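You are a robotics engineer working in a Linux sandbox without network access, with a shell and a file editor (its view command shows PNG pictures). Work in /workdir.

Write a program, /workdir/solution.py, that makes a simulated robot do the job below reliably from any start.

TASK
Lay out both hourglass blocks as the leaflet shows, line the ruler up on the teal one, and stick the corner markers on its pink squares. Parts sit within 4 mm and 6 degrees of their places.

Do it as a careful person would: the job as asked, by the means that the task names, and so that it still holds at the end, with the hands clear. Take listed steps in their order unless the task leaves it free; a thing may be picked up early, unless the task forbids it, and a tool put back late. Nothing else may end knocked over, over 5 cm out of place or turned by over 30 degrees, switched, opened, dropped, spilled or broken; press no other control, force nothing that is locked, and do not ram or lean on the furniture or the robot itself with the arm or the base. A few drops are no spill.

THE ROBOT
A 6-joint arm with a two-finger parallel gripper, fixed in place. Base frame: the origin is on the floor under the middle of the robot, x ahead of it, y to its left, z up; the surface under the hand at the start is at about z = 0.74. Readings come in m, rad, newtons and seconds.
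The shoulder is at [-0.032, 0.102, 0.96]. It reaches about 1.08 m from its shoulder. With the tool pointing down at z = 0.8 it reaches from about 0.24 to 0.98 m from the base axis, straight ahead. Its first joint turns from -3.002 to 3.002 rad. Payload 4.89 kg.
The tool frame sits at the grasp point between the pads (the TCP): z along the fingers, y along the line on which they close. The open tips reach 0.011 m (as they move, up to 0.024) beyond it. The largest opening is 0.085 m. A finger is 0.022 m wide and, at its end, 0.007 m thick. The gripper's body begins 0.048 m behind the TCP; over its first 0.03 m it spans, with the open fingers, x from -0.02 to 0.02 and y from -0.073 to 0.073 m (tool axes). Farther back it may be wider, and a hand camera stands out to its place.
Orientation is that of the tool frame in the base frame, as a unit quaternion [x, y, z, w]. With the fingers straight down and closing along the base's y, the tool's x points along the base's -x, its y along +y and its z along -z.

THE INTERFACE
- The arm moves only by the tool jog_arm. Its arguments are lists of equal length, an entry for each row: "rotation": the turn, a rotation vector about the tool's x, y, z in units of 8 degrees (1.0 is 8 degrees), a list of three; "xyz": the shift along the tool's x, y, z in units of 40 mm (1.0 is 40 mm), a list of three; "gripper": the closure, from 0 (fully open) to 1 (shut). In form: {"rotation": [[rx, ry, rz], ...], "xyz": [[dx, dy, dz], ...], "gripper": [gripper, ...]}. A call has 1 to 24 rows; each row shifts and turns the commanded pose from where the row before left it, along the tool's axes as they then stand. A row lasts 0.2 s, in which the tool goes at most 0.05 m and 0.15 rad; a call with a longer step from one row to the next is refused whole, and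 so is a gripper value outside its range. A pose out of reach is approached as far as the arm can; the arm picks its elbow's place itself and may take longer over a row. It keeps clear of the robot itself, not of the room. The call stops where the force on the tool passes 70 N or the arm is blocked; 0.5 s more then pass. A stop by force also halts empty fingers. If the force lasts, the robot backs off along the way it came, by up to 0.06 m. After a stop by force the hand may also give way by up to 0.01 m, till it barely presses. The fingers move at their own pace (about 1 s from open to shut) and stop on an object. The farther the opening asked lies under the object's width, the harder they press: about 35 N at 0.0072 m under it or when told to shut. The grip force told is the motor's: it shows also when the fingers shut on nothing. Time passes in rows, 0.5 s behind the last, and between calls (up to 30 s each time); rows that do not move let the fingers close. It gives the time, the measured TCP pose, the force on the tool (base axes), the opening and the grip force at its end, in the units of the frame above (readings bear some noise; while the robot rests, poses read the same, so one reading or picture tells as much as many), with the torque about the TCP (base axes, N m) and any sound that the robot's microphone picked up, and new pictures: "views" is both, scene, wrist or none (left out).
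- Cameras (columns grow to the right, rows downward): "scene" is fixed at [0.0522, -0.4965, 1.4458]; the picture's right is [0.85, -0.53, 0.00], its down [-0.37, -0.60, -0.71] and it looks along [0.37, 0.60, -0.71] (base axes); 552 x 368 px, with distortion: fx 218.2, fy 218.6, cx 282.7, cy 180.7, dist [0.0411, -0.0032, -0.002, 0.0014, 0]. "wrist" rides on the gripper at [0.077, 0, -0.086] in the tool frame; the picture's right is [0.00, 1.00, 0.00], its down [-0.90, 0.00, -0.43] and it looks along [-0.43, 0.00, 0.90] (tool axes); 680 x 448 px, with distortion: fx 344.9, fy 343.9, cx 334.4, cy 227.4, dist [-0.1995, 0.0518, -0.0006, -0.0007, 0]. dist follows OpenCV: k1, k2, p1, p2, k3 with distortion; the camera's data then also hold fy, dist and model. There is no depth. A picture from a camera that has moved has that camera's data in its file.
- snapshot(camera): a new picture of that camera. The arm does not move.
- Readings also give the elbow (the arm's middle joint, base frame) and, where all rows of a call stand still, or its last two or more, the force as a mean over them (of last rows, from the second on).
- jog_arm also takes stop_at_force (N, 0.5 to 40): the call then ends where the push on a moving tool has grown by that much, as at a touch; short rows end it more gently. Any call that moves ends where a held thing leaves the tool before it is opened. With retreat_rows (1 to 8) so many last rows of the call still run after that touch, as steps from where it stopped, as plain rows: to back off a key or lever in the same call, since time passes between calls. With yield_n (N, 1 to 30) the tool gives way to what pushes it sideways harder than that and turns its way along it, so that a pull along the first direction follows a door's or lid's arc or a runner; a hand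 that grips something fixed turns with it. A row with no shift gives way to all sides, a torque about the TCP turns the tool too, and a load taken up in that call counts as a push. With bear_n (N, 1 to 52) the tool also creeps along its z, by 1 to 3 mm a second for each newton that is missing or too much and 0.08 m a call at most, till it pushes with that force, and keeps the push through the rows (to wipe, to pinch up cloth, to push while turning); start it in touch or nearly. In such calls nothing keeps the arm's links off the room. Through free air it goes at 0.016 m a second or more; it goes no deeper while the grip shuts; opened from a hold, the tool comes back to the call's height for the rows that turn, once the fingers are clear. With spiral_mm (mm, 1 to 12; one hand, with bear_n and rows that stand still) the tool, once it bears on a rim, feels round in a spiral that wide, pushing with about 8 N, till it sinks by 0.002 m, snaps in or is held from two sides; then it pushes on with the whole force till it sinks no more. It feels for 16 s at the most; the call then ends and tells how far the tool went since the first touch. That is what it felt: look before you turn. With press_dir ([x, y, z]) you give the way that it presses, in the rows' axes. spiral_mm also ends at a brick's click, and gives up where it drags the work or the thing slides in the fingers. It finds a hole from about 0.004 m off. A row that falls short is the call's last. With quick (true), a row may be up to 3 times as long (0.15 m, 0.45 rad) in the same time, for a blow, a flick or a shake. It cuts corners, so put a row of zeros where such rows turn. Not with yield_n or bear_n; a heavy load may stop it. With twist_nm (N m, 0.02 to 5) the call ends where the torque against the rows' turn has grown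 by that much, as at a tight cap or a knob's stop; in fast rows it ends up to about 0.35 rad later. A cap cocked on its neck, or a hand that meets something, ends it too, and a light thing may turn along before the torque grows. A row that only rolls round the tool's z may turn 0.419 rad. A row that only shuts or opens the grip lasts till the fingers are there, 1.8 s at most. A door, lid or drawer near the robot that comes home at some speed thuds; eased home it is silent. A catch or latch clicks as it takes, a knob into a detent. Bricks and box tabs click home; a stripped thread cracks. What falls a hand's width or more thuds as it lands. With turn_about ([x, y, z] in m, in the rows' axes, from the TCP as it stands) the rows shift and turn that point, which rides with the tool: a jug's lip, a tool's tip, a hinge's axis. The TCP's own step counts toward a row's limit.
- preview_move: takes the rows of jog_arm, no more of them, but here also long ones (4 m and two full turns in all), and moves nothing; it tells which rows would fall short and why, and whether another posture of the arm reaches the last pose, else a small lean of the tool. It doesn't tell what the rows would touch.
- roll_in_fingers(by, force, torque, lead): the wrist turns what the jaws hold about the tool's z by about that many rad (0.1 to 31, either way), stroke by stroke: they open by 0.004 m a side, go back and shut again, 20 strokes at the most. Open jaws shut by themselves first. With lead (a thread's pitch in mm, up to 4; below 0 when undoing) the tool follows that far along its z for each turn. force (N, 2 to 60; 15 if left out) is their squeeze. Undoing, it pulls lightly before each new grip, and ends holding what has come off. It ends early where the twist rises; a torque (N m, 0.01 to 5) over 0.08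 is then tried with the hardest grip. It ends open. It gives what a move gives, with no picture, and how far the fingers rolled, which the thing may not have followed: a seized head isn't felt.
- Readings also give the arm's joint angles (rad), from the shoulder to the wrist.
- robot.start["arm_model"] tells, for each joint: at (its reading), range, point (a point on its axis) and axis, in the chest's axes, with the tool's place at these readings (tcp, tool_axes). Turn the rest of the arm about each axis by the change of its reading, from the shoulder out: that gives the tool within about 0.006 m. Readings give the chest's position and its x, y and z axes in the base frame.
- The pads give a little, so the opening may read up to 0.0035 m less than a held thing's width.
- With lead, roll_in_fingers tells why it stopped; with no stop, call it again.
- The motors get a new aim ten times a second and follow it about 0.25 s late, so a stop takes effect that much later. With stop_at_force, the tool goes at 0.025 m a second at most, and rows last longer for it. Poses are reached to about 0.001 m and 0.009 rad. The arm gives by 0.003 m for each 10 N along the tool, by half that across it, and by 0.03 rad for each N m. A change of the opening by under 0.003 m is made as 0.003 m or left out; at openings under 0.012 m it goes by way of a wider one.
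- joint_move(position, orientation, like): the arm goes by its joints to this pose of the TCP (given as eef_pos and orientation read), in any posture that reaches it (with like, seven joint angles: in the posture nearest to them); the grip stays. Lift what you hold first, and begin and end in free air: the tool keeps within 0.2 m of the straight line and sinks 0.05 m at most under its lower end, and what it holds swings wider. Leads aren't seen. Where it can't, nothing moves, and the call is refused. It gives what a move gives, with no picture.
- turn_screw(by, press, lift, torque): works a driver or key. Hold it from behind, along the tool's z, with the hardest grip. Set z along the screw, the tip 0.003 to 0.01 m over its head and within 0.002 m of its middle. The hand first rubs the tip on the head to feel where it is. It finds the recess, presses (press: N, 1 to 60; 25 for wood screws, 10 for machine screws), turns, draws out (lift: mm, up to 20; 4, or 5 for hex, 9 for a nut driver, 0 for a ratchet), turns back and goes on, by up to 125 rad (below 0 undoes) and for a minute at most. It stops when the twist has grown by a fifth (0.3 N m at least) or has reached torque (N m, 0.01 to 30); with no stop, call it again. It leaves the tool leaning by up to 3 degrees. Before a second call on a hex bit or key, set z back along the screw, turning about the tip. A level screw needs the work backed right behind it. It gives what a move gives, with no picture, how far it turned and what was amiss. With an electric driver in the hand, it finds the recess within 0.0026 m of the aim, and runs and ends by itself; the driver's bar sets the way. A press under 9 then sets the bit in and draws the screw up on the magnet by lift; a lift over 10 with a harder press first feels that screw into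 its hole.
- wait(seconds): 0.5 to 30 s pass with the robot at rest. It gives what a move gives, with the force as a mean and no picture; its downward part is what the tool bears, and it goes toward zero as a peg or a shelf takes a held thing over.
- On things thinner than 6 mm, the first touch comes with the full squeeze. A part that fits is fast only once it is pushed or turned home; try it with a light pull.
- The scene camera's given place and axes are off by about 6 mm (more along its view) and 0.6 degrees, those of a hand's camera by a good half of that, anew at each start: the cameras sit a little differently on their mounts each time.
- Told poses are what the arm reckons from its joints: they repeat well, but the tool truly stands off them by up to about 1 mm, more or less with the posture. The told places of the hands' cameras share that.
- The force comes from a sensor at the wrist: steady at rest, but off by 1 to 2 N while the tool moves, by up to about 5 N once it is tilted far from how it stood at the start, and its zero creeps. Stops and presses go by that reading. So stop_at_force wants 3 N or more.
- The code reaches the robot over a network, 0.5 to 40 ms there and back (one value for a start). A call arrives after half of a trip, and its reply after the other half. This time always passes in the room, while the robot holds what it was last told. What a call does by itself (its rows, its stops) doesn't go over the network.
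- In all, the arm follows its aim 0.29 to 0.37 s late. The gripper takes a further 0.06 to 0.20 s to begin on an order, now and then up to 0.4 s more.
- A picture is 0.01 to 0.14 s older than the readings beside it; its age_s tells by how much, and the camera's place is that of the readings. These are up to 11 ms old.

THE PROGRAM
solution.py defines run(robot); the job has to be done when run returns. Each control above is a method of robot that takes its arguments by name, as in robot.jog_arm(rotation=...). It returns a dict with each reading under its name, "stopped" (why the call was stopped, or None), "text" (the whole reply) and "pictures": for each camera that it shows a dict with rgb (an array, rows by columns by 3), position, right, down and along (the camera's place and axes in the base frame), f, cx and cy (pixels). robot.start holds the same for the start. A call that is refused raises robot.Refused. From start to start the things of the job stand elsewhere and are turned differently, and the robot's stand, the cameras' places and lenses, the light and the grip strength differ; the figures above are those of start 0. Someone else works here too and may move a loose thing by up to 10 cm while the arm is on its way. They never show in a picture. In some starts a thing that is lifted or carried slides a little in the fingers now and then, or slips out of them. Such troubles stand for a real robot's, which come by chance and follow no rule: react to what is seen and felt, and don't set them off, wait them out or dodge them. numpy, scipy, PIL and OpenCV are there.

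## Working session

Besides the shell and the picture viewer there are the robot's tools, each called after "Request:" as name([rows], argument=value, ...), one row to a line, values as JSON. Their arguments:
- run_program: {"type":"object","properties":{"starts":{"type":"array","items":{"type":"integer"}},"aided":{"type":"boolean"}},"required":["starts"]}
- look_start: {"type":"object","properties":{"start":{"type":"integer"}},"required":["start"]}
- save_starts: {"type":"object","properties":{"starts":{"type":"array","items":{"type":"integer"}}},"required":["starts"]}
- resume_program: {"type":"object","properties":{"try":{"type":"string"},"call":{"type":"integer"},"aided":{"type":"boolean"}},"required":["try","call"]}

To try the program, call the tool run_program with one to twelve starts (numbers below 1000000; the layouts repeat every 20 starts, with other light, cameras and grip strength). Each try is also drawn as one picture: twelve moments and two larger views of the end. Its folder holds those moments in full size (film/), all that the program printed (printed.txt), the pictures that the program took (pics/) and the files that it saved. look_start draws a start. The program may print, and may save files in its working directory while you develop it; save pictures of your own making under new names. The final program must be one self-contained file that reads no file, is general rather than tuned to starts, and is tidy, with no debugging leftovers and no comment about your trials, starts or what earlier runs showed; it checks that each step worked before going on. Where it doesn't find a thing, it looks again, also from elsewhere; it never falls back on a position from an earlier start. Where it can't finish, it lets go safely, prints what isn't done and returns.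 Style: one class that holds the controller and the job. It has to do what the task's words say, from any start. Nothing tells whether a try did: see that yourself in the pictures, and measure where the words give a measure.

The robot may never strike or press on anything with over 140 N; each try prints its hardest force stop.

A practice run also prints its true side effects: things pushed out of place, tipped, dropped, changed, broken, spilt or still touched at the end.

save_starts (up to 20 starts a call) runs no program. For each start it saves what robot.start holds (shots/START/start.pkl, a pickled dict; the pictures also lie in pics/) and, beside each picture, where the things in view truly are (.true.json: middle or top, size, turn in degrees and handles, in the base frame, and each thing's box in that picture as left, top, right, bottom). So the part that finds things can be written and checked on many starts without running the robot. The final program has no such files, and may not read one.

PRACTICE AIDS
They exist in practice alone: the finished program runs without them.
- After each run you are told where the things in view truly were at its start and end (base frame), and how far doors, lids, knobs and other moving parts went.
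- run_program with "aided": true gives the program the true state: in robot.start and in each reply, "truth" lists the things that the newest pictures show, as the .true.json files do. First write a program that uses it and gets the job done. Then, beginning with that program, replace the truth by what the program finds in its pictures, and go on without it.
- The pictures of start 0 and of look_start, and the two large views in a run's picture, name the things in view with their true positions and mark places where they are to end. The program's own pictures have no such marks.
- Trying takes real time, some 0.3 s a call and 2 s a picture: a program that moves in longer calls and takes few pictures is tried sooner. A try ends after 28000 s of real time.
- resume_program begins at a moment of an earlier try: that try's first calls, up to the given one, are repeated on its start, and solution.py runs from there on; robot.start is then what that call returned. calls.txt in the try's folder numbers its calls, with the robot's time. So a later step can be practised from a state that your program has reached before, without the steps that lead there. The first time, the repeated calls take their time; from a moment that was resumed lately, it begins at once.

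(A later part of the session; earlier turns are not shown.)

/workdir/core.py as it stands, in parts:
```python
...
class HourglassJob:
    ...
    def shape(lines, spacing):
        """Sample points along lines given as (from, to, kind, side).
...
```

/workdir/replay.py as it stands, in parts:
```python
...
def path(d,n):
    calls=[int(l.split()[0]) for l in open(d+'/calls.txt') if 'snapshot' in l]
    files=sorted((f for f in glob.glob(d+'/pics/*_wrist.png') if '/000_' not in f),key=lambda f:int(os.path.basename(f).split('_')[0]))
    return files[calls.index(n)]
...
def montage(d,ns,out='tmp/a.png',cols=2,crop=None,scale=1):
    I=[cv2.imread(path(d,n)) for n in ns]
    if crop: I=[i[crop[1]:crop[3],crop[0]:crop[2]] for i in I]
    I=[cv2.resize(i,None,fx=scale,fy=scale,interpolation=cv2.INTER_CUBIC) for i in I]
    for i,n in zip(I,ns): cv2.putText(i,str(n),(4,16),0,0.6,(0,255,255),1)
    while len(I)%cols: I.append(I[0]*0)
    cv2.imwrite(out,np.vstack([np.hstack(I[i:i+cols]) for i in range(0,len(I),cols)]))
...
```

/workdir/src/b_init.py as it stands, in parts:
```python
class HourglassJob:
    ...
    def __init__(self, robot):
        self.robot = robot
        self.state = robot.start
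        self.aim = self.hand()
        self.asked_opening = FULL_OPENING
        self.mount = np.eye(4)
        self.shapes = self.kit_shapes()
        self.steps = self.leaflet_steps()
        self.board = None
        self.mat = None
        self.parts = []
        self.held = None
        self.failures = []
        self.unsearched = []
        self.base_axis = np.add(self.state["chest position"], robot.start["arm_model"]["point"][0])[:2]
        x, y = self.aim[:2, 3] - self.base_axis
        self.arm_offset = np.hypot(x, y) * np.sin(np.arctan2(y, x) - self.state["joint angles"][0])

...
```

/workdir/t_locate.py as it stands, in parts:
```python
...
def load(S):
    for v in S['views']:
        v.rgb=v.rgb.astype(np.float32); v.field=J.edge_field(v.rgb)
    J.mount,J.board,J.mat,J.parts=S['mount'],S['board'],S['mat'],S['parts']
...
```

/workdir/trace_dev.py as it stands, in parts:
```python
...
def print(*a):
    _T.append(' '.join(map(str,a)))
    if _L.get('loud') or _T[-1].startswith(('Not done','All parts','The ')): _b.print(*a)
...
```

```bash
cd /workdir && cat src/e_hand.py
```

```text
    # ------------------------------------------------------------------ picking

    def finger_room(self, hand, width, gap, but=None):
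        """How far the fingertips stay above everything, both at a grip and opened by `gap` a side."""
        tips = [at_height(rectangle(-half, side * opening / 2, half, side * (opening / 2 + thickness)),
                          height - tip_reach(opening))
                for opening in (width, width + 2 * gap) for side in (-1, 1)
                for half, thickness, height in FINGER_TIERS]
        return min(self.headroom(transform(hand, tip), self.others(but)) for tip in tips)

    def grip_on(self, part, choice):
        """The hand's pose for gripping a part as low as the fingertips can go, and how far they had to rise for it."""
        grip = part.pose @ choice.spot @ twist(turn=(0, choice.lean, 0)) @ frame(z=tip_reach(choice.width))
        rise = max(0.0, 1.2 * MM - self.finger_room(grip, choice.width, choice.gap, part)) / grip[2, 2]
        return grip @ frame(z=rise), rise - 5 * MM * abs(choice.lean)

    def release_pose(self, kind, goal, in_hand):
        """The hand's pose that puts a held part at a goal; a marker goes whichever way round suits the wrist."""
        turns = np.arange(4 if kind == "marker" else 1) * np.pi / 2
        return min((goal @ frame(yaw=turn) @ np.linalg.inv(in_hand) for turn in turns),
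                   key=lambda pose: abs(self.wrist_turn(pose)))

    def suits_arm(self, hand, opening):
        return abs(self.wrist_turn(hand)) < WRIST_LIMIT and self.intrusion(hand, opening) < 20 * MM

    @staticmethod
    def grip_spots(kind):
        """Where on a part the fingertips can go, each with the width gripped there.

        The ruler is taken by its knob and a marker by its sides or corners. A patch is taken by its
        apex and long side or, just to get it out of a tight place, across one of its sharp corners.
        """
        turns = np.linspace(0, 2 * np.pi, {"patch": 2, "marker": 16, "ruler": 8}[kind], endpoint=False)
        if kind == "ruler":
            return [(frame(*KNOB, 12 * MM, turn), GRIP_WIDTH[kind]) for turn in turns]
        widths = GRIP_WIDTH[kind] * (abs(np.cos(turns)) + abs(np.sin(turns)))
        spots = [(frame(z=1.5 * MM, yaw=turn), width) for turn, width in zip(turns, widths)]
        if kind == "patch":
            corners = (frame(*PATCH_CORNERS[0], 1.5 * MM, -22.5 * DEG), frame(*PATCH_CORNERS[2], 1.5 * MM, 202.5 * DEG))
            spots += [(corner @ frame(x=depth - FINGER_HALF_WIDTH, yaw=turn), 2 * depth * np.tan(22.5 * DEG))
                      for corner, depth, turn in product(corners, (58 * MM, 36 * MM), turns)]
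        return spots

    def grip_cost(self, part, choice, goal):
        """How awkward a way to grip a part is, and to put it at its goal; infinite if there is no room for it."""
        (grip, rise), opening = self.grip_on(part, choice), choice.width + 2 * choice.gap
        if rise > MOST_RISE[part.kind] or not self.suits_arm(grip, opening):
            return np.inf
        release = self.release_pose(part.kind, goal, between(grip, part.pose))
        regrip = choice.width < GRIP_WIDTH[part.kind] - MM or not self.suits_arm(release, choice.width)
        cramped = (8 * MM - choice.gap + abs(choice.offset) + 2 * abs(choice.width - GRIP_WIDTH[part.kind])
                   + 4 * max(0.0, rise) + 4 * self.intrusion(grip, opening))
        return ((self.wrist_turn(grip) ** 2 + self.wrist_turn(release) ** 2) / 5 + 20 * regrip
                + cramped / (3 * MM) + 10 * abs(choice.lean) + 12 * abs(grip[2, 1]))

    def grip_choices(self, part, goal):
        """The ways to grip a part for which the fingers and the wrist have room, the best first.

        The hand may lean about the closing line, to stand upright on a leaning part or to gain reach.
        """
        fits = np.array([(8, 0), (5, 0), (3, 0)] + [(4, -7), (4, 7)] * (part.kind == "marker")) * MM
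        for_reach, choices = np.array([0, -15, 15] + [-24, 24] * (part.kind == "ruler")) * DEG, []
        for spot, width in self.grip_spots(part.kind):
            slope = (part.pose @ spot)[2]
            leans = np.arctan2(slope[0], slope[2]) + for_reach
            for lean in (0.0, *leans[abs(leans) > 4 * DEG]):
                options = [SimpleNamespace(spot=spot @ frame(x=offset), lean=lean, width=width, gap=gap, offset=offset)
                           for gap, offset in fits]
                for option in options:
                    option.cost = self.grip_cost(part, option, goal)
                choices.append(min(options, key=lambda option: option.cost))
        return sorted((choice for choice in choices if choice.cost < np.inf), key=lambda choice: choice.cost)

    def first_in_reach(self, part, choices):
        """The first choice that the arm can reach with some way to spare overhead, or None."""
        for choice in choices:
            grip = self.grip_on(part, choice)[0]
            above = grip @ frame(z=24 * MM)
            if self.reachable(raised(above, self.travel_height() + 0.04), above, grip):
                return choice
        return None

    def sight(self, part):
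        """Looks at a part from two sides and updates its pose; the pictures, or None if it isn't there."""
        place = transform(part.pose, (*KNOB, 0) if part.kind == "ruler" else (0, 0, 0))
        gap = {"patch": 0.2, "marker": 0.17, "ruler": 0.24}[part.kind]
        side = 20 * DEG * (-1) ** self.failures_at(part)
        views = [self.look_at(place, self.arm_heading(place), gap)]
        roll = np.arcsin(views[0].hand[2, 1])
        views.append(self.look_at(place, self.arm_heading(place), gap, (roll + side, roll - side)))
        pose = self.locate(views, part)
        if pose is None:
            self.failures.append((part.kind, part.pose))
            self.forget(part)
            self.unsearched.append(place)
            return None
        part.pose = pose
        return views

    def pick(self, part, goal, views):
        """Picks up a part just sighted, in a way that suits its goal; tells whether it is in the hand."""
        kind, shape = part.kind, self.shapes[part.kind]
        choices = self.grip_choices(part, goal)
        choice = self.first_in_reach(part, choices[self.failures_at(part) % (len(choices) + 1):])
        self.failures.append((kind, part.pose))
        if choice is None:
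            if kind == "patch" and not self.slide_clear(part):
                self.nudge(part)
            return False
        self.asked_opening = choice.width + 2 * choice.gap
        if not self.travel(self.grip_on(part, choice)[0] @ frame(z=24 * MM), self.travel_height()):
            return False
        views = [*views, self.look()]
        pose = self.fit(views, shape, part.pose, ANY_WAY if tilt_of(part.pose) > 0.1 * DEG else FLAT)
        if self.support(views[-1], shape, pose, slack=2.2) < 0.45:
            return False
        part.pose = pose
        grip, rise = self.grip_on(part, choice)
        above = KNOB_TOP - 8 * MM if kind == "ruler" else 10 * MM
        if rise > MOST_RISE[kind] + 0.5 * MM or not self.move_exactly(grip @ frame(z=above), 0.01):
            return False
        self.move(self.aim @ frame(z=-above), 3 * MM, stop_at_force=5)
        if between(grip, self.hand())[2, 3] < 2.5 * MM:
            narrowest = min(choice.width, GRIP_WIDTH[kind])
            self.set_opening(narrowest - 5 * MM)
            if narrowest - 3 * MM < self.opening() < choice.width + 3 * MM:
                self.failures.pop()
                self.hold(part)
                self.move(frame(z=0.025) @ self.aim, 0.01)
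                return self.still_held()
            self.set_opening(choice.width + 2 * choice.gap)
        self.move(self.aim @ frame(z=0.03), 0.015)
        return False

    def hold(self, part):
        """Notes how a part sits in the fingers. Where they lie flat on a marker's sides, they have turned it square."""
        self.forget(part)
        self.held, part.step, part.in_hand = part, None, between(self.hand(), part.pose)
        if part.kind == "marker":
            yaw = yaw_of(part.in_hand)
            askew = wrap(yaw, np.pi / 2) if self.opening() > GRIP_WIDTH["marker"] + 1.5 * MM else 0.0
            part.in_hand = part.in_hand @ frame(yaw=askew - yaw)

    def still_held(self):
        """Whether the fingers still press on the part; if not, the place under them has to be searched."""
        if self.held and self.opening() < self.asked_opening + 1.5 * MM:
            print(f"The {self.held.kind} slipped out of the fingers.")
            self.held = None
            self.unsearched.append(self.hand()[:3, 3])
        return self.held is not None

    def see_held(self, view):
        """Updates how the part sits in the fingers; tells whether the picture shows it there."""
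        part, shape = self.held, self.shapes[self.held.kind]

        def support(pose):
            return self.support(view, shape, pose, "patch" if part.kind == "patch" else None)

        spread = {"patch": (0.004, 0.002, 0.002, 0.02, 0.08, 0.02), "marker": (0.0003, 0, 0.0008, 0, 0.01, 0),
                  "ruler": (0.004, 0.002, 0.002, 0.02, 0.08, 0.05)}[part.kind]
        pose = self.fit([view], shape, view.hand @ part.in_hand, spread, (6, 4, 2, 2))
        if support(pose) < 0.75 and part.kind != "marker":
            grip = twist(-UP * tip_reach(GRIP_WIDTH[part.kind]))
            slid = [view.hand @ grip @ twist(UP * drop, (0, pitch, 0)) @ frame(yaw=yaw) @ between(grip, part.in_hand)
                    for drop in (0, -3 * MM) for pitch in np.arange(-24, 25, 4) * DEG
                    for yaw in (np.arange(-15, 16, 1.5) * DEG if part.kind == "ruler" else (0,))]
            pose = max(pose, self.search([view], shape, slid, 12 * MM, spread), key=support)
        if support(pose) < 0.4:
            return False
        # A part can only have slid downward; a rise is an error along the line of sight.
        seen = between(view.hand, pose)
        sight = seen[:3, 3] - CAMERA_PLACE
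        part.in_hand = twist(sight * min(0.0, part.in_hand[2, 3] - seen[2, 3]) / sight[2]) @ seen
        return True

    # ------------------------------------------------------------------ putting down

    def hover(self, goal):
        """Carries the held part to a little above a goal; tells whether it got there."""
        pose = frame(z=0.024) @ self.release_pose(self.held.kind, goal, self.held.in_hand)
        arrived = self.travel(pose, self.travel_height())
        return self.still_held() and arrived

    def lower(self, goal):
        """Lowers the held part onto a goal; tells whether it got there with nothing in its way."""
        release = self.release_pose(self.held.kind, goal, self.held.in_hand)
        if self.move_exactly(frame(z=11 * MM) @ release, 0.01):
            press = 1.5 * MM if self.held.kind == "marker" else 2.5 * MM
            self.move(frame(z=-11 * MM - press) @ self.aim, 2 * MM, stop_at_force=3)
        return self.still_held() and self.hand()[2, 3] < release[2, 3] + 3 * MM

    def let_go(self, height):
        """Opens the fingers from a part that rests at a height, and draws the hand back."""
        part, self.held = self.held, None
        landed = self.hand() @ part.in_hand
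        part.pose = frame(landed[0, 3], landed[1, 3], height, yaw_of(landed))
        self.parts.append(part)
        self.set_opening(self.opening() + 5 * MM)
        self.move(frame(z=0.03) @ self.aim, 0.01)

    def set_aside(self, goal_yaw):
        """Puts the held part on a free spot of the mat, turned toward a yaw as far as the wrist allows."""
        part = self.held
        if tilt_of(part.in_hand) > MOST_LEAN[part.kind]:
            lowest = self.body(part.kind, part.in_hand)[:, 2].min()
            part.in_hand = frame(*part.in_hand[:2, 3], lowest, yaw_of(part.in_hand))
        part.pose = self.hand() @ part.in_hand
        spot = self.free_spot(part)
        goals = [frame(*spot, goal_yaw + turn * DEG) for turn in (0, 30, -30, 60, -60, 90, -90, 135, -135, 180)]
        goal = next((goal for goal in goals
                     if self.suits_arm(self.release_pose(part.kind, goal, part.in_hand), self.opening())), goals[0])
        self.hover(goal)
        if self.held:
            self.lower(goal)
        if self.held:
            self.let_go(goal[2, 3])

    def slide(self, part, shift):
        """Slides a patch over the board, the shut fingers pressing lightly on it; tells whether that went well."""
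        top = self.scaled_outline(part.kind, part.pose, 1).mean(axis=0)
        touch = frame(*top[:2], top[2] + tip_reach(0), self.arm_heading(top))
        self.asked_opening = 0.0
        if not self.travel(frame(z=12 * MM) @ touch, self.travel_height()):
            return False
        self.move(frame(z=-3 * MM) @ touch, 2 * MM, stop_at_force=3)
        start, pressing = self.hand(), bool(self.state["stopped"]) and self.hand()[2, 3] < touch[2, 3] + 3 * MM
        for rests in (3, 1, 1):
            left = shift - (self.hand()[:2, 3] - start[:2, 3])
            if not pressing or np.linalg.norm(left) < 0.5 * MM:
                break
            self.follow([self.aim] * rests + self.route(self.aim, frame(*left) @ self.aim, 2 * MM), bear_n=4)
            pressing = not self.state["stopped"]
            self.aim[2, 3] = self.hand()[2, 3] - 1.5 * MM * pressing
        part.pose = frame(*(self.hand()[:2, 3] - start[:2, 3])) @ part.pose
        self.move(frame(z=0.025) @ self.aim, 0.01)
        return pressing

    def slide_clear(self, part):
        """Slides a patch on the board to the nearest place where it can be gripped; tells whether that was done."""
        underside, start = at_height(PATCH_CORNERS * 0.95, 0), part.pose
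        if abs(start[2, 3] - self.board[2, 3]) > MM:
            return False
        for reach, way in product((0.014, 0.026, 0.04), yaw_of(self.board) + np.arange(0, 360, 22.5) * DEG):
            shift = reach * np.array([np.cos(way), np.sin(way)])
            stages = [frame(*shift * share) @ start for share in (0.3, 0.6, 1.0)]
            if all(abs(self.headroom(transform(stage, underside), self.others(part))) < MM for stage in stages):
                part.pose = stages[-1]
                roomy = self.is_on_board(part) and self.grip_choices(part, part.pose)
                part.pose = start
                if roomy:
                    return self.slide(part, shift)
        return False

    def nudge(self, part):
        """Pushes a patch along what hems its long side in, toward the board's front or its nearer end."""
        behind_board = between(part.pose, self.board @ frame(y=0.2))
        for side in np.array([1, -1]) * np.sign(behind_board[0, 3]):
            places = transform(levelled(part.pose), [(side * x, -0.01, tip_reach(0) + 2 * MM) for x in (0.048, -0.025)])
            start, end = (frame(*place, self.arm_heading(places[0])) for place in places)
            if all(self.finger_room(pose, 0, 0, part) > MM and self.suits_arm(pose, 0) for pose in (start, end)):
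                self.asked_opening = 0.0
                if self.travel(frame(z=0.015) @ start, self.travel_height()):
                    if self.move(start, 3 * MM, stop_at_force=4):
                        self.move(end, 4 * MM, stop_at_force=4)
                    self.move(frame(z=0.03) @ self.aim, 0.01)
                self.forget(part)
                self.unsearched.append(places[1])
                return
```

```bash
cd /workdir && cat src/f_job.py; cat replay.py
```

```text
    # ------------------------------------------------------------------ the job

    @staticmethod
    def leaflet_steps():
        """Every part's place in the board's frame, in the leaflet's order."""
        def step(name, kind, colour, block, place, aside=(0.0, 0.0)):
            return SimpleNamespace(name=name, kind=kind, colour=colour, block=block, place=place,
                                   aside=np.array(aside), tries=0, trims=0, search_shifts=cycle(SEARCH_SHIFTS))

        steps = [step(f"the {colour} {side} patch of block {block + 1}", "patch", colour, block,
                      frame(*BLOCK_CENTRES[block], yaw=turn) @ frame(y=PATCH_FROM_CENTRE), aside)
                 for block, colours in enumerate(BLOCK_COLOURS) for colour, (side, turn, aside) in zip(colours, SIDES)]
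        overhang = RULER_HALF - BLOCK / 2
        ruler = frame(*BLOCK_CENTRES[1]) @ frame(overhang, -overhang, THICKNESS["patch"])
        steps.append(step("the ruler", "ruler", "pink", 1, ruler))
        return steps + [step(f"corner marker {number + 1}", "marker", "white", 1, frame(x, y, THICKNESS["ruler"]))
                        for number, (x, y) in enumerate(PINK_SQUARES)]

    def part_of(self, step):
        return next((part for part in self.parts if part.step is step), None)

    def goal_of(self, step):
        """Where a step's part belongs now. A marker's place rides on the ruler."""
        if step.kind != "marker":
            return self.board @ step.place
        ruler_step = next(other for other in self.steps if other.kind == "ruler")
        ruler = self.part_of(ruler_step)
        return (ruler.pose if ruler else self.goal_of(ruler_step)) @ step.place

    def is_near(self, part, step, limits):
        """Whether a part lies within a distance and an angle of a step's place."""
        error = between(self.goal_of(step), part.pose)
        turn = wrap(yaw_of(error), np.pi / 2 if step.kind == "marker" else 2 * np.pi)
        return (np.linalg.norm(error[:2, 3]) < limits[0] and abs(turn) < limits[1]
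                and abs(error[2, 3]) < 2 * MM and tilt_of(error) < 2 * DEG)

    def laid_over(self, step):
        """The parts of later steps that lie higher on a step's block."""
        height = self.goal_of(step)[2, 3] + 2 * MM
        return [part for part in self.parts if part.step and part.step.block == step.block and part.pose[2, 3] > height]

    def is_done(self, step, at_last=False):
        """Whether a step's part is in its place: closely so, as long as that is easy to improve."""
        part, settled = self.part_of(step), at_last or step.trims >= 3 or self.laid_over(step)
        return bool(part) and self.is_near(part, step, ALLOWED if settled else GOOD[step.kind])

    def inspect(self, block):
        """Looks at a block from above and measures the board and all that has been laid there."""
        def view_block():
            place = transform(self.board, (*BLOCK_CENTRES[block], 0))
            return self.look_at(place, yaw_of(self.board) + np.pi / 2, 0.21)

        before, view = self.board, view_block()
        if not self.track_board(view) or distance(before, self.board) > 0.015:
            if distance(before, self.board) == 0 and not self.find_board_again():
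                return
            view = view_block()
            self.track_board(view)
        for step in self.steps:
            part = self.part_of(step)
            if part and step.block == block:
                self.measure(view, part)

    def measure(self, view, part):
        """Updates a laid part's pose from a picture; if it isn't there, its place has to be searched."""
        shape = self.shapes[part.kind]
        higher = [other for other in self.parts if other.pose[2, 3] > part.pose[2, 3] + 2 * MM]
        view = self.behind(view, [self.cover(p.kind, p.pose) for p in higher + [part] * (part.kind == "ruler")])
        pose = self.fit([view], shape, levelled(part.pose), FLAT)
        if self.support(view, shape, pose) < 0.7:
            other = self.search([view], shape, self.variants(part.kind, levelled(part.pose)), 12 * MM, FLAT)
            pose = max(pose, other, key=lambda p: self.support(view, shape, p))
        # The ruler tints a patch under it and blurs its edges, so there only a clear shift is believed.
        veiled = self.meets_ruler(self.scaled_outline(part.kind, pose, 0.1), higher)
        wrong_colour = part.kind == "patch" and not veiled and self.colour_of(view, "patch", pose) != part.colour
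        if wrong_colour or self.support(view, shape, pose) < 0.45:
            self.forget(part)
            self.unsearched.append(part.pose[:3, 3])
        elif not veiled or distance(pose, part.pose) > 1.8 * MM:
            part.pose = pose

    def lay(self, step):
        """Takes the held part to its step's place, or for a patch to just beside it; else sets it aside."""
        part = self.held
        for _ in range(4):
            goal = self.landing(step)
            release = self.release_pose(part.kind, goal, part.in_hand)
            by_corner = abs(self.opening() - GRIP_WIDTH[part.kind]) > 3 * MM
            if by_corner or tilt_of(release) > MOST_LEAN[part.kind] or not self.suits_arm(release, self.opening()):
                break
            if not self.hover(goal):
                break
            view = self.look()
            if not self.see_held(view) or not (self.track_board(view) or self.find_board_again()):
                break
            if not self.still_held():
                break
            if distance(goal, self.landing(step)) < 8 * MM:
                if self.lower(self.landing(step)):
                    self.let_go(goal[2, 3])
                    part.step = step
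                    return
                self.unsearched.append(goal[:3, 3])
                break
        if self.still_held():
            self.set_aside(yaw_of(self.goal_of(step)))

    def landing(self, step):
        """Where the held part is set down: as near its place as leaves room for the fingers."""
        goal = self.goal_of(step)
        for share in (1.0, 1.2, 1.4):
            landing = frame(*(self.board[:2, :2] @ step.aside * share)) @ goal
            release = self.release_pose(step.kind, landing, self.held.in_hand)
            if self.finger_room(release, GRIP_WIDTH[step.kind], 3.5 * MM) > -1.5 * MM:
                break
        return landing

    def choose(self, step):
        """The most promising loose part for a step, looked for anew if there is none."""
        if all(self.failures_at(part) > 1 for part in self.spares(step)):
            self.survey(step)
        goal = self.goal_of(step)
        return min(self.spares(step), default=None,
                   key=lambda part: 5 * (self.failures_at(part) + distance(part.pose, goal) - 2 * part.support)
                   - 20 * self.is_on_board(part) + min((c.cost for c in self.grip_choices(part, goal)), default=40))

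    def is_on_board(self, part):
        return overlap(self.body(part.kind, part.pose), transform(self.board, at_height(BOARD * 0.92, 0)))

    def in_the_way(self, step, part):
        """The topmost of what has to go before a step: strays on the board, and later parts on top of its own."""
        strays = [p for p in self.parts if p.step is None and self.is_on_board(p) and self.failures_at(p) < 3]
        topmost = max(strays + self.laid_over(step), key=lambda p: p.pose[2, 3], default=None)
        return None if topmost is part else topmost

    def clear_away(self, part):
        views = self.sight(part)
        if views and self.is_on_board(part) and self.pick(part, levelled(part.pose), views):
            self.set_aside(yaw_of(part.pose))

    def work_on(self, step):
        """One go at bringing a step nearer to done."""
        part, goal = self.part_of(step) or self.choose(step), self.goal_of(step)
        if part is None:
            step.tries += 3
        elif self.in_the_way(step, part):
            self.clear_away(self.in_the_way(step, part))
        elif part.step and part.kind == "patch" and self.is_near(part, step, SLIDING):
            step.trims += distance(part.pose, goal) < 5 * MM
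            if not self.slide(part, goal[:2, 3] - part.pose[:2, 3]):
                part.step = None
        else:
            was_laid, part.step = bool(part.step), None
            step.trims += was_laid
            self.asked_opening = GRIP_WIDTH[part.kind] + 16 * MM
            views, near_enough = self.sight(part), SLIDING if part.kind == "patch" else GOOD[part.kind]
            if views and not was_laid and self.is_near(part, step, near_enough):
                part.step = step
            elif views and self.pick(part, goal, views):
                self.lay(step)
        while self.unsearched:
            self.scan(self.unsearched.pop(), 0.3)
        if self.part_of(step):
            self.inspect(step.block)

    def do_steps(self):
        """Works on the first step that isn't done, till a last look at both blocks finds none."""
        checked = False
        while True:
            step = next((step for step in self.steps if not self.is_done(step)), None)
            if step is None and checked or step is not None and step.tries >= 20:
                return
            checked = step is None
            if checked:
                for block in range(len(BLOCK_CENTRES)):
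                    self.inspect(block)
            else:
                step.tries += 1
                self.work_on(step)

    def get_ready(self):
        """Finds the board, calibrates the hand's camera on it and lists the loose parts.

        The mat's place follows from the board's in the first picture, before anyone can have shifted that.
        """
        first_view = None
        for _ in range(3):
            view = self.find_board()
            if view is not None and first_view is None:
                first_view, self.mat = view, self.board @ frame(z=-BOARD_THICKNESS)
            if view is not None and self.calibrate(view):
                guess = frame(*self.mat[:2, 3], self.board[2, 3], yaw_of(self.mat))
                board = self.fit([first_view], self.shapes["board"], guess, FLAT, (10, 6, 4, 2, 2))
                self.mat = board @ frame(z=-BOARD_THICKNESS)
                self.survey()
                return True
        return False

    def withdraw(self):
        """Puts down whatever is still held and takes the open hand up and away from the work."""
        if self.still_held():
            self.set_aside(yaw_of(self.hand() @ self.held.in_hand))
        self.asked_opening = FULL_OPENING
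        if self.mat is not None:
            self.travel(self.mat @ frame(0, -0.08, 0.25, np.pi / 2), self.mat[2, 3] + 0.15)

    def run(self):
        try:
            if self.get_ready():
                self.do_steps()
            else:
                print("The layout board wasn't found.")
        except self.robot.Refused as refusal:
            print(f"The robot refused a move: {refusal}")
        self.withdraw()
        left = [step.name for step in self.steps if not self.is_done(step, at_last=True)]
        print("Not done: " + ", ".join(left) + "." if left else "All parts are in their places.")


def run(robot):
    HourglassJob(robot).run()
"""replay a logged run offline: from replay import *; J=replay('runs/008_start0', upto=123)"""
import pickle,cv2,numpy as np,importlib,sys,glob,os
class End(Exception): pass
class Fake:
    replay=True
    class Refused(Exception): pass
    def __init__(s,d,upto=None):
        s.start,s.log=pickle.load(open(d+'/log.pkl','rb')); s.n=0; s.d=d; s.upto=upto or len(s.log)
    def __getattr__(s,k):
        def g(**kw):
            if s.n>=s.upto: raise End()
            kk,kw0,o=s.log[s.n]; s.n+=1
            if kk!=k: print('DIVERGED at',s.n,kk,k); raise End()
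            return decode(o,s.d,s.n)
        return g
def path(d,n):
    calls=[int(l.split()[0]) for l in open(d+'/calls.txt') if 'snapshot' in l]
    files=sorted((f for f in glob.glob(d+'/pics/*_wrist.png') if '/000_' not in f),key=lambda f:int(os.path.basename(f).split('_')[0]))
    return files[calls.index(n)]
def decode(o,d,n):
    o=dict(o); o['pictures']={c:dict(p,rgb=cv2.imread(path(d,n))[...,::-1].copy()) for c,p in (o.get('pictures') or {}).items()}
    return o
def replay(d,upto=None,src=None,quiet=True):
    import io,contextlib
    ns={}; exec(compile(open(src or d+'/solution.py').read(),'sol','exec'),ns)
    F=Fake(d,upto)
    with contextlib.redirect_stdout(io.StringIO() if quiet else sys.stdout):
        try: ns['run'](F)
        except End: pass
    return ns['_L']['job'],F,ns
def montage(d,ns,out='tmp/a.png',cols=2,crop=None,scale=1):
    I=[cv2.imread(path(d,n)) for n in ns]
    if crop: I=[i[crop[1]:crop[3],crop[0]:crop[2]] for i in I]
    I=[cv2.resize(i,None,fx=scale,fy=scale,interpolation=cv2.INTER_CUBIC) for i in I]
    for i,n in zip(I,ns): cv2.putText(i,str(n),(4,16),0,0.6,(0,255,255),1)
    while len(I)%cols: I.append(I[0]*0)
    cv2.imwrite(out,np.vstack([np.hstack(I[i:i+cols]) for i in range(0,len(I),cols)]))
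def overlay(J,view,shape,pose,img=None,scale=3,colour=(0,255,0),reach=2):
    if img is None: img=cv2.resize(np.clip(view.rgb*1.3,0,255).astype(np.uint8)[...,::-1],None,fx=scale,fy=scale,interpolation=cv2.INTER_CUBIC)
    t=J.trace(view,shape,pose,reach)
    if t is not None:
        for p,o,n,s in zip(t.pixels,t.offset,t.normals,t.strength):
            q=p-o*n; good=abs(o)<1.2 and s>0.02
            cv2.circle(img,tuple(((q+0.5)*scale).astype(int).tolist()),1,colour if good else (0,0,255),-1)
    return img
def crop(J,view,pose,img,half,scale=3):
    c=((J.project(view,pose[:3,3])+0.5)*scale).astype(int); P=cv2.copyMakeBorder(img,*[half*2]*4,0)
    return P[c[1]+half:c[1]+3*half,c[0]+half:c[0]+3*half]
def view_at(J,F,n):
    st=next(F.log[i][2] for i in range(n-1,-1,-1) if F.log[i][0] not in('snapshot','preview_move'))
    old=J.state; J.state=st; v=J.view_of(decode(F.log[n-1][2],F.d,n)['pictures']['wrist']); J.state=old; v.truth=F.log[n-1][2].get('truth'); return v
```

```bash
cd /workdir && cut -c1-170 runs/028_start686/calls.txt | grep -n -i "left the tool" ; sed -n '470,520p' runs/028_start686/calls.txt | cut -c1-160
```

```text
470 643.4 s preview_move
471 646.3 s jog_arm
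472 646.4 s snapshot
473 649.5 s preview_move
474 652.0 s jog_arm
475 652.0 s snapshot
476 654.0 s preview_move
477 654.0 s preview_move
478 655.5 s jog_arm
479 655.5 s snapshot
480 656.8 s preview_move
481 660.5 s jog_arm
482 660.5 s snapshot
483 662.5 s preview_move
484 665.9 s jog_arm
485 665.9 s snapshot
486 668.5 s preview_move
487 670.8 s jog_arm
488 670.8 s snapshot
489 673.3 s preview_move
490 675.2 s jog_arm
491 675.2 s snapshot
492 677.5 s preview_move
493 679.0 s jog_arm
494 679.0 s snapshot
495 682.0 s preview_move
496 684.5 s jog_arm
497 684.5 s snapshot
498 685.8 s preview_move
499 687.9 s jog_arm
500 687.9 s snapshot
501 689.1 s preview_move
502 693.1 s jog_arm
503 693.1 s snapshot
504 695.6 s preview_move
505 697.9 s jog_arm
506 697.9 s snapshot
507 699.2 s preview_move
508 700.7 s jog_arm
509 700.7 s snapshot
510 701.5 s preview_move
511 703.0 s jog_arm
512 703.1 s snapshot
513 704.3 s preview_move
514 704.3 s preview_move
515 704.3 s preview_move
516 704.4 s preview_move
517 706.3 s jog_arm
518 706.3 s snapshot
519 707.7 s preview_move
520 709.6 s jog_arm
```

```bash
cd /workdir && sed -n '405,470p' runs/028_start686/calls.txt | cut -c1-60 | paste - - - ; ls runs/028_start686/pics/*.png | wc -l; ls runs/028_start686/film
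```

```text
405 559.3 s preview_move	406 561.6 s jog_arm	407 561.6 s snapshot
408 564.2 s preview_move	409 565.7 s jog_arm	410 565.7 s snapshot
411 566.8 s preview_move	412 568.9 s jog_arm	413 568.9 s snapshot
414 570.7 s preview_move	415 570.8 s preview_move	416 572.3 s jog_arm
417 572.3 s snapshot	418 572.9 s preview_move	419 576.6 s jog_arm
420 576.7 s snapshot	421 578.6 s preview_move	422 581.5 s jog_arm
423 581.5 s snapshot	424 583.1 s preview_move	425 584.6 s jog_arm
426 584.6 s snapshot	427 587.9 s preview_move	428 590.4 s jog_arm
429 590.4 s snapshot	430 592.7 s preview_move	431 594.2 s jog_arm
432 594.2 s snapshot	433 594.9 s preview_move	434 596.8 s jog_arm
435 596.8 s snapshot	436 598.5 s preview_move	437 600.0 s jog_arm
438 600.0 s snapshot	439 604.4 s preview_move	440 606.9 s jog_arm
441 606.9 s snapshot	442 608.3 s preview_move	443 610.4 s jog_arm
444 610.5 s snapshot	445 611.8 s preview_move	446 615.5 s jog_arm
447 615.5 s snapshot	448 617.5 s preview_move	449 619.0 s jog_arm
450 619.0 s snapshot	451 619.7 s preview_move	452 621.6 s jog_arm
453 621.6 s snapshot	454 623.8 s preview_move	455 625.3 s jog_arm
456 625.4 s snapshot	457 627.0 s preview_move	458 628.5 s jog_arm
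459 628.5 s snapshot	460 629.9 s preview_move	461 629.9 s preview_move
462 631.9 s jog_arm	463 632.0 s snapshot	464 633.3 s preview_move
465 635.2 s jog_arm	466 635.2 s snapshot	467 637.6 s preview_move
468 639.1 s jog_arm	469 639.1 s snapshot	470 643.4 s preview_move
181
00_0s.png
01_38s.png
02_72s.png
03_118s.png
04_167s.png
05_235s.png
06_328s.png
07_453s.png
08_590s.png
09_731s.png
10_856s.png
11_972s.png
```

View /workdir/runs/028_start686/film.png

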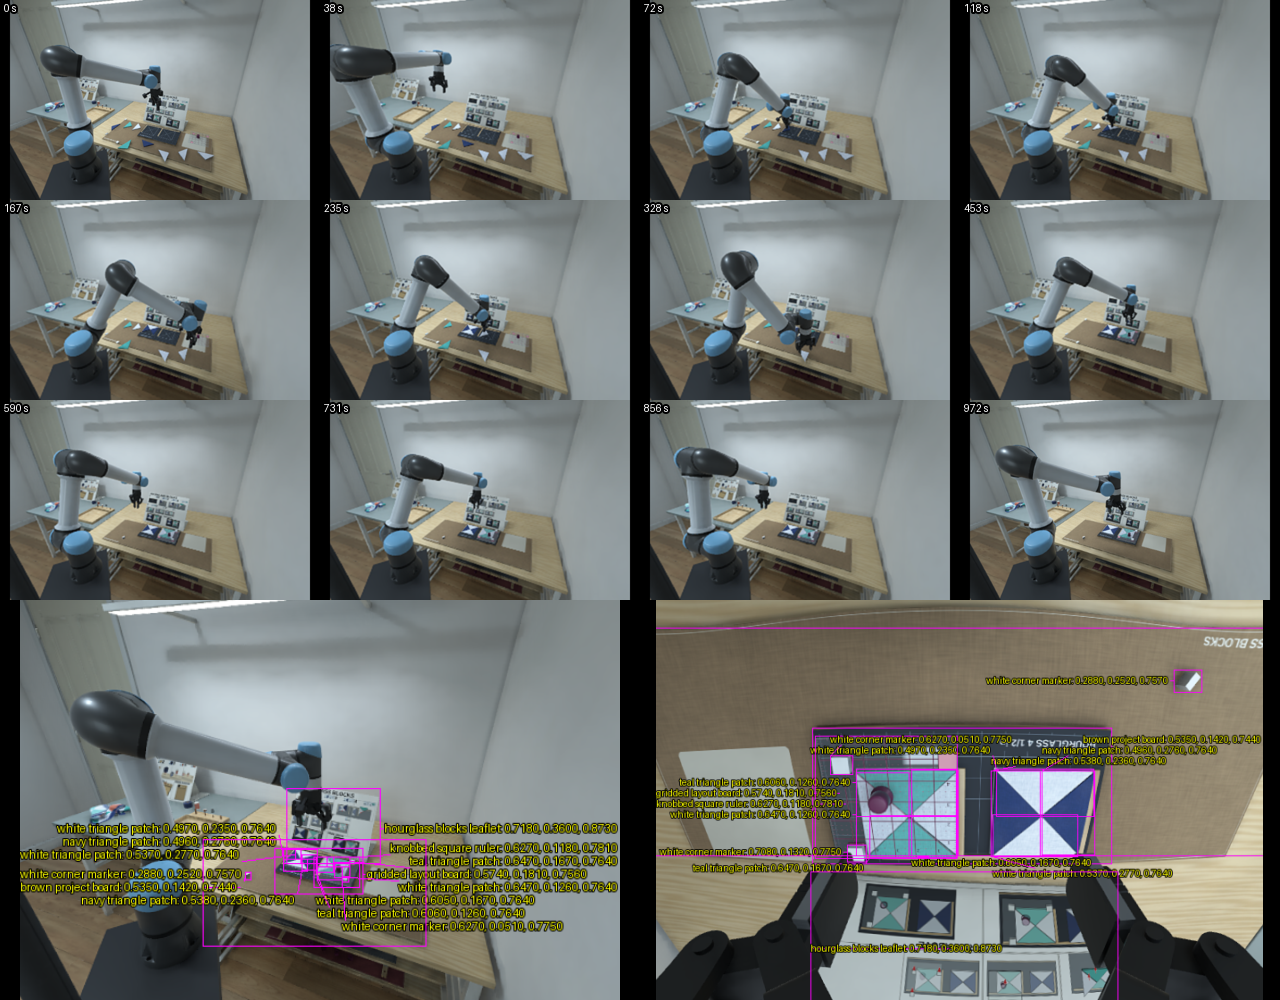

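```bash
cd /workdir && cat > tmp/crops.py <<'E'
import json,glob,cv2,numpy as np,sys,os
d=sys.argv[1]; P=np.array([float(a) for a in sys.argv[2:5]]); lo=int(sys.argv[5])
out=[]
for f in sorted(glob.glob(d+'/pics/*_wrist.png')):
    n=int(os.path.basename(f).split('_')[0])
    if n<lo: continue
    c=json.load(open(f[:-4]+'.json'))
    if n==lo or not out and False: print(c.keys())
    R=np.array([c['right'],c['down'],c['along']]); t=-R@np.array(c['position'])
    loc=R@P+t
    if loc[2]<0.05 or np.hypot(*loc[:2])/loc[2]>1.1: continue
    K=np.array([[c['f'],0,c['cx']],[0,c.get('fy',c['f']),c['cy']],[0,0,1]])
    px=cv2.projectPoints(loc[None],np.zeros(3),np.zeros(3),K,np.array(c['dist']))[0].ravel()
    im=cv2.imread(f); h,w=im.shape[:2]
    if not(30<px[0]<w-30 and 30<px[1]<h-30): continue
    x,y=px.round().astype(int)
    crop=cv2.resize(im[y-30:y+30,x-30:x+30],None,fx=4,fy=4,interpolation=cv2.INTER_CUBIC)
    cv2.putText(crop,'%d %.2f'%(n,loc[2]),(4,16),0,0.5,(0,255,255),1); out.append(crop)
out=out[:20]
while len(out)%5: out.append(out[0]*0)
cv2.imwrite('tmp/a.png',np.vstack([np.hstack(out[i:i+5]) for i in range(0,len(out),5)]))
E
python3 tmp/crops.py runs/028_start686 0.288 0.252 0.757 300
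```

```text
(no output)
```

View /workdir/tmp/a.png

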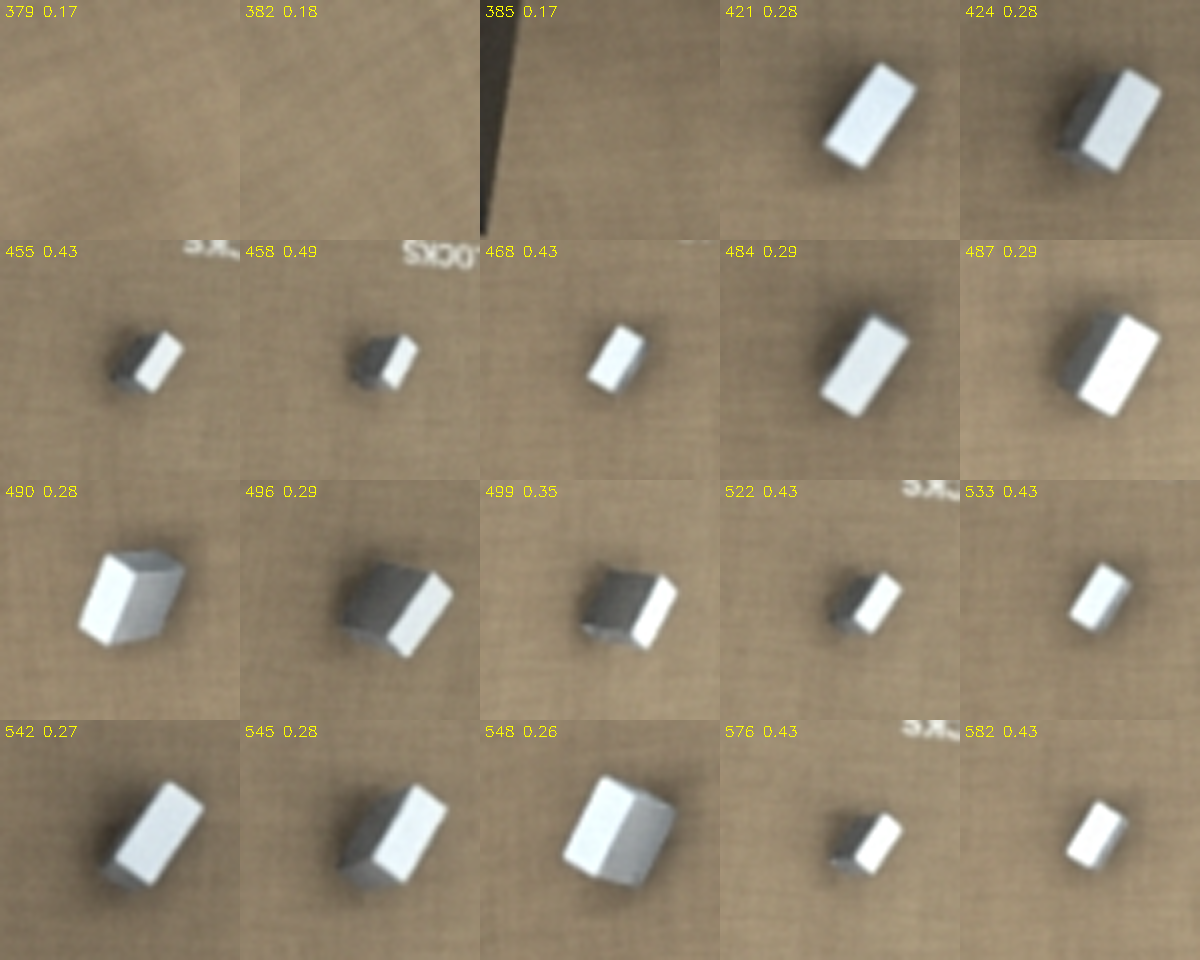

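```bash
cd /workdir && cat > tmp/crops2.py <<'E'
import json,glob,cv2,numpy as np,sys,os
d='runs/028_start686'
def crop(n,P,half=26,s=7):
    f='%s/pics/%03d_wrist.png'%(d,n); c=json.load(open(f[:-4]+'.json'))
    R=np.array([c['right'],c['down'],c['along']]); loc=R@(np.array(P)-c['position'])
    K=np.array([[c['f'],0,c['cx']],[0,c.get('fy',c['f']),c['cy']],[0,0,1]])
    x,y=cv2.projectPoints(loc[None],np.zeros(3),np.zeros(3),K,np.array(c['dist']))[0].ravel().round().astype(int)
    im=cv2.copyMakeBorder(cv2.imread(f),*[60]*4,0); x+=60;y+=60
    o=cv2.resize(im[y-half:y+half,x-half:x+half],None,fx=s,fy=s,interpolation=cv2.INTER_CUBIC)
    o=(255*(o/255.)**0.7).astype(np.uint8)
    cv2.putText(o,'%d'%n,(4,16),0,0.5,(0,255,255),1); return o
P=(0.288,0.252,0.757)
cv2.imwrite('tmp/a.png',np.vstack([np.hstack([crop(n,P) for n in (490,496,548)]),np.hstack([cv2.resize(cv2.imread('%s/pics/%03d_wrist.png'%(d,n))[:,116:564],(364,364)) for n in (379,382,385)])]))
E
python3 tmp/crops2.py; ls runs/028_start686/pics | sed -n '175,200p' | grep png; sed -n '375,404p' runs/028_start686/calls.txt | cut -c1-60 | paste - - -
```

```text
471_wrist.png
474_wrist.png
478_wrist.png
481_wrist.png
484_wrist.png
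487_wrist.png
490_wrist.png
493_wrist.png
496_wrist.png
499_wrist.png
503_wrist.png
506_wrist.png
509_wrist.png
375 516.0 s snapshot	376 518.3 s preview_move	377 519.8 s jog_arm
378 519.9 s snapshot	379 525.2 s preview_move	380 528.1 s jog_arm
381 528.1 s snapshot	382 528.2 s preview_move	383 530.1 s jog_arm
384 530.1 s snapshot	385 531.2 s preview_move	386 533.6 s jog_arm
387 533.6 s snapshot	388 535.0 s jog_arm	389 536.1 s jog_arm
390 537.8 s jog_arm	391 539.8 s jog_arm	392 541.3 s jog_arm
393 545.6 s jog_arm	394 545.6 s snapshot	395 547.0 s jog_arm
396 548.1 s jog_arm	397 549.2 s jog_arm	398 550.3 s jog_arm
399 552.6 s jog_arm	400 553.7 s jog_arm	401 555.4 s jog_arm
402 555.4 s preview_move	403 559.1 s jog_arm	404 559.2 s snapshot
```

View /workdir/tmp/a.png

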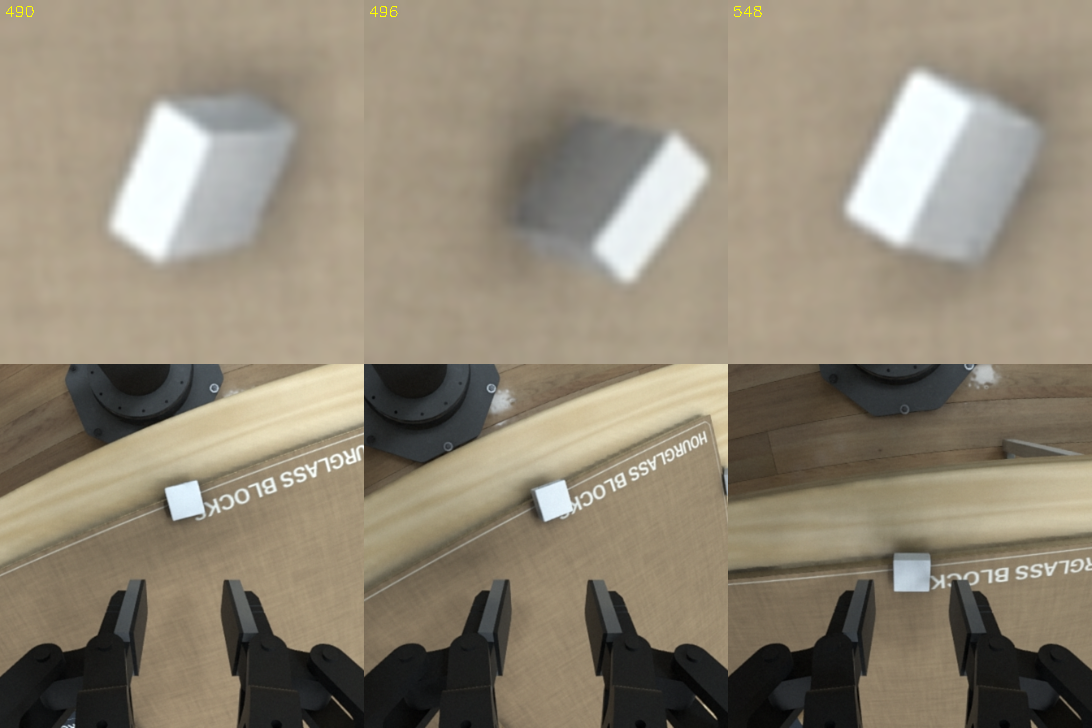

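```bash
cd /workdir && python3 - <<'E'
from replay import *
montage('runs/028_start686',[387,394,404,407,410,413,417,420,423],cols=3,scale=0.66)
E
```

```text
(no output)
```

View /workdir/tmp/a.png

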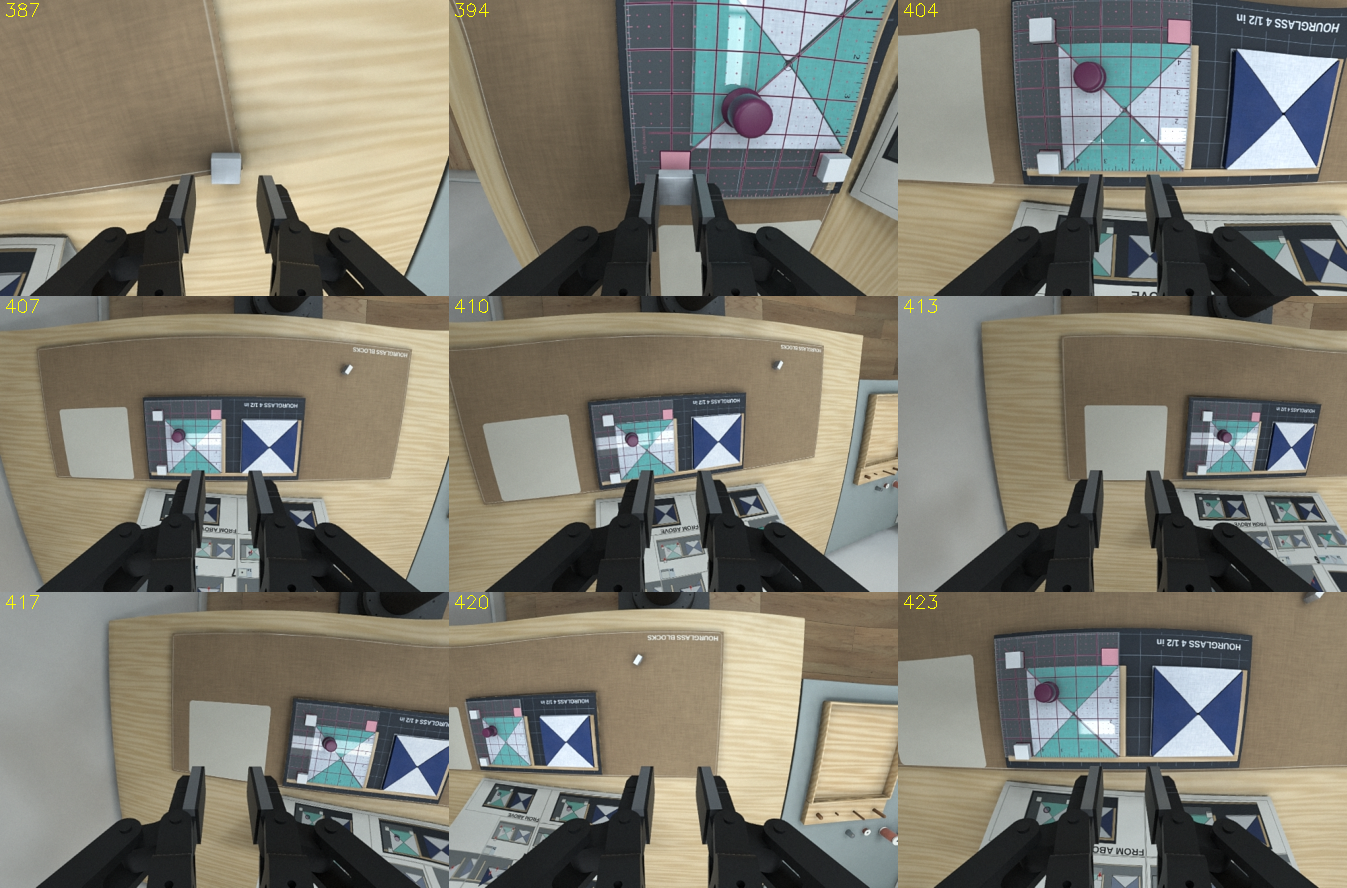

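```bash
cd /workdir && python3 - <<'E'
from replay import *
d='runs/028_start686'
calls=[int(l.split()[0]) for l in open(d+'/calls.txt') if 'snapshot' in l]
print([(c,os.path.basename(path(d,c))[:3]) for c in calls if 335<c<395])
E
sed -n '345,380p' runs/028_start686/calls.txt | cut -c1-60 | paste - - -
```

```text
[(338, '382'), (341, '385'), (348, '392'), (357, '402'), (360, '405'), (363, '408'), (366, '412'), (375, '421'), (378, '424'), (381, '427'), (384, '431'), (387, '434'), (394, '441')]
345 468.5 s jog_arm	346 470.0 s jog_arm	347 474.8 s jog_arm
348 474.8 s snapshot	349 476.1 s jog_arm	350 477.3 s jog_arm
351 478.4 s jog_arm	352 480.7 s jog_arm	353 481.8 s jog_arm
354 483.5 s jog_arm	355 483.5 s preview_move	356 487.2 s jog_arm
357 487.2 s snapshot	358 490.0 s preview_move	359 494.0 s jog_arm
360 494.0 s snapshot	361 494.1 s preview_move	362 496.0 s jog_arm
363 496.0 s snapshot	364 499.2 s preview_move	365 503.3 s jog_arm
366 503.3 s snapshot	367 504.7 s jog_arm	368 505.8 s jog_arm
369 507.5 s jog_arm	370 509.5 s jog_arm	371 511.0 s jog_arm
372 514.2 s jog_arm	373 514.2 s preview_move	374 516.0 s jog_arm
375 516.0 s snapshot	376 518.3 s preview_move	377 519.8 s jog_arm
378 519.9 s snapshot	379 525.2 s preview_move	380 528.1 s jog_arm
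```

```bash
cd /workdir && python3 - <<'E'
from replay import *
montage('runs/028_start686',[360,363,366,375,378,381],cols=3,scale=0.66)
E
```

```text
(no output)
```

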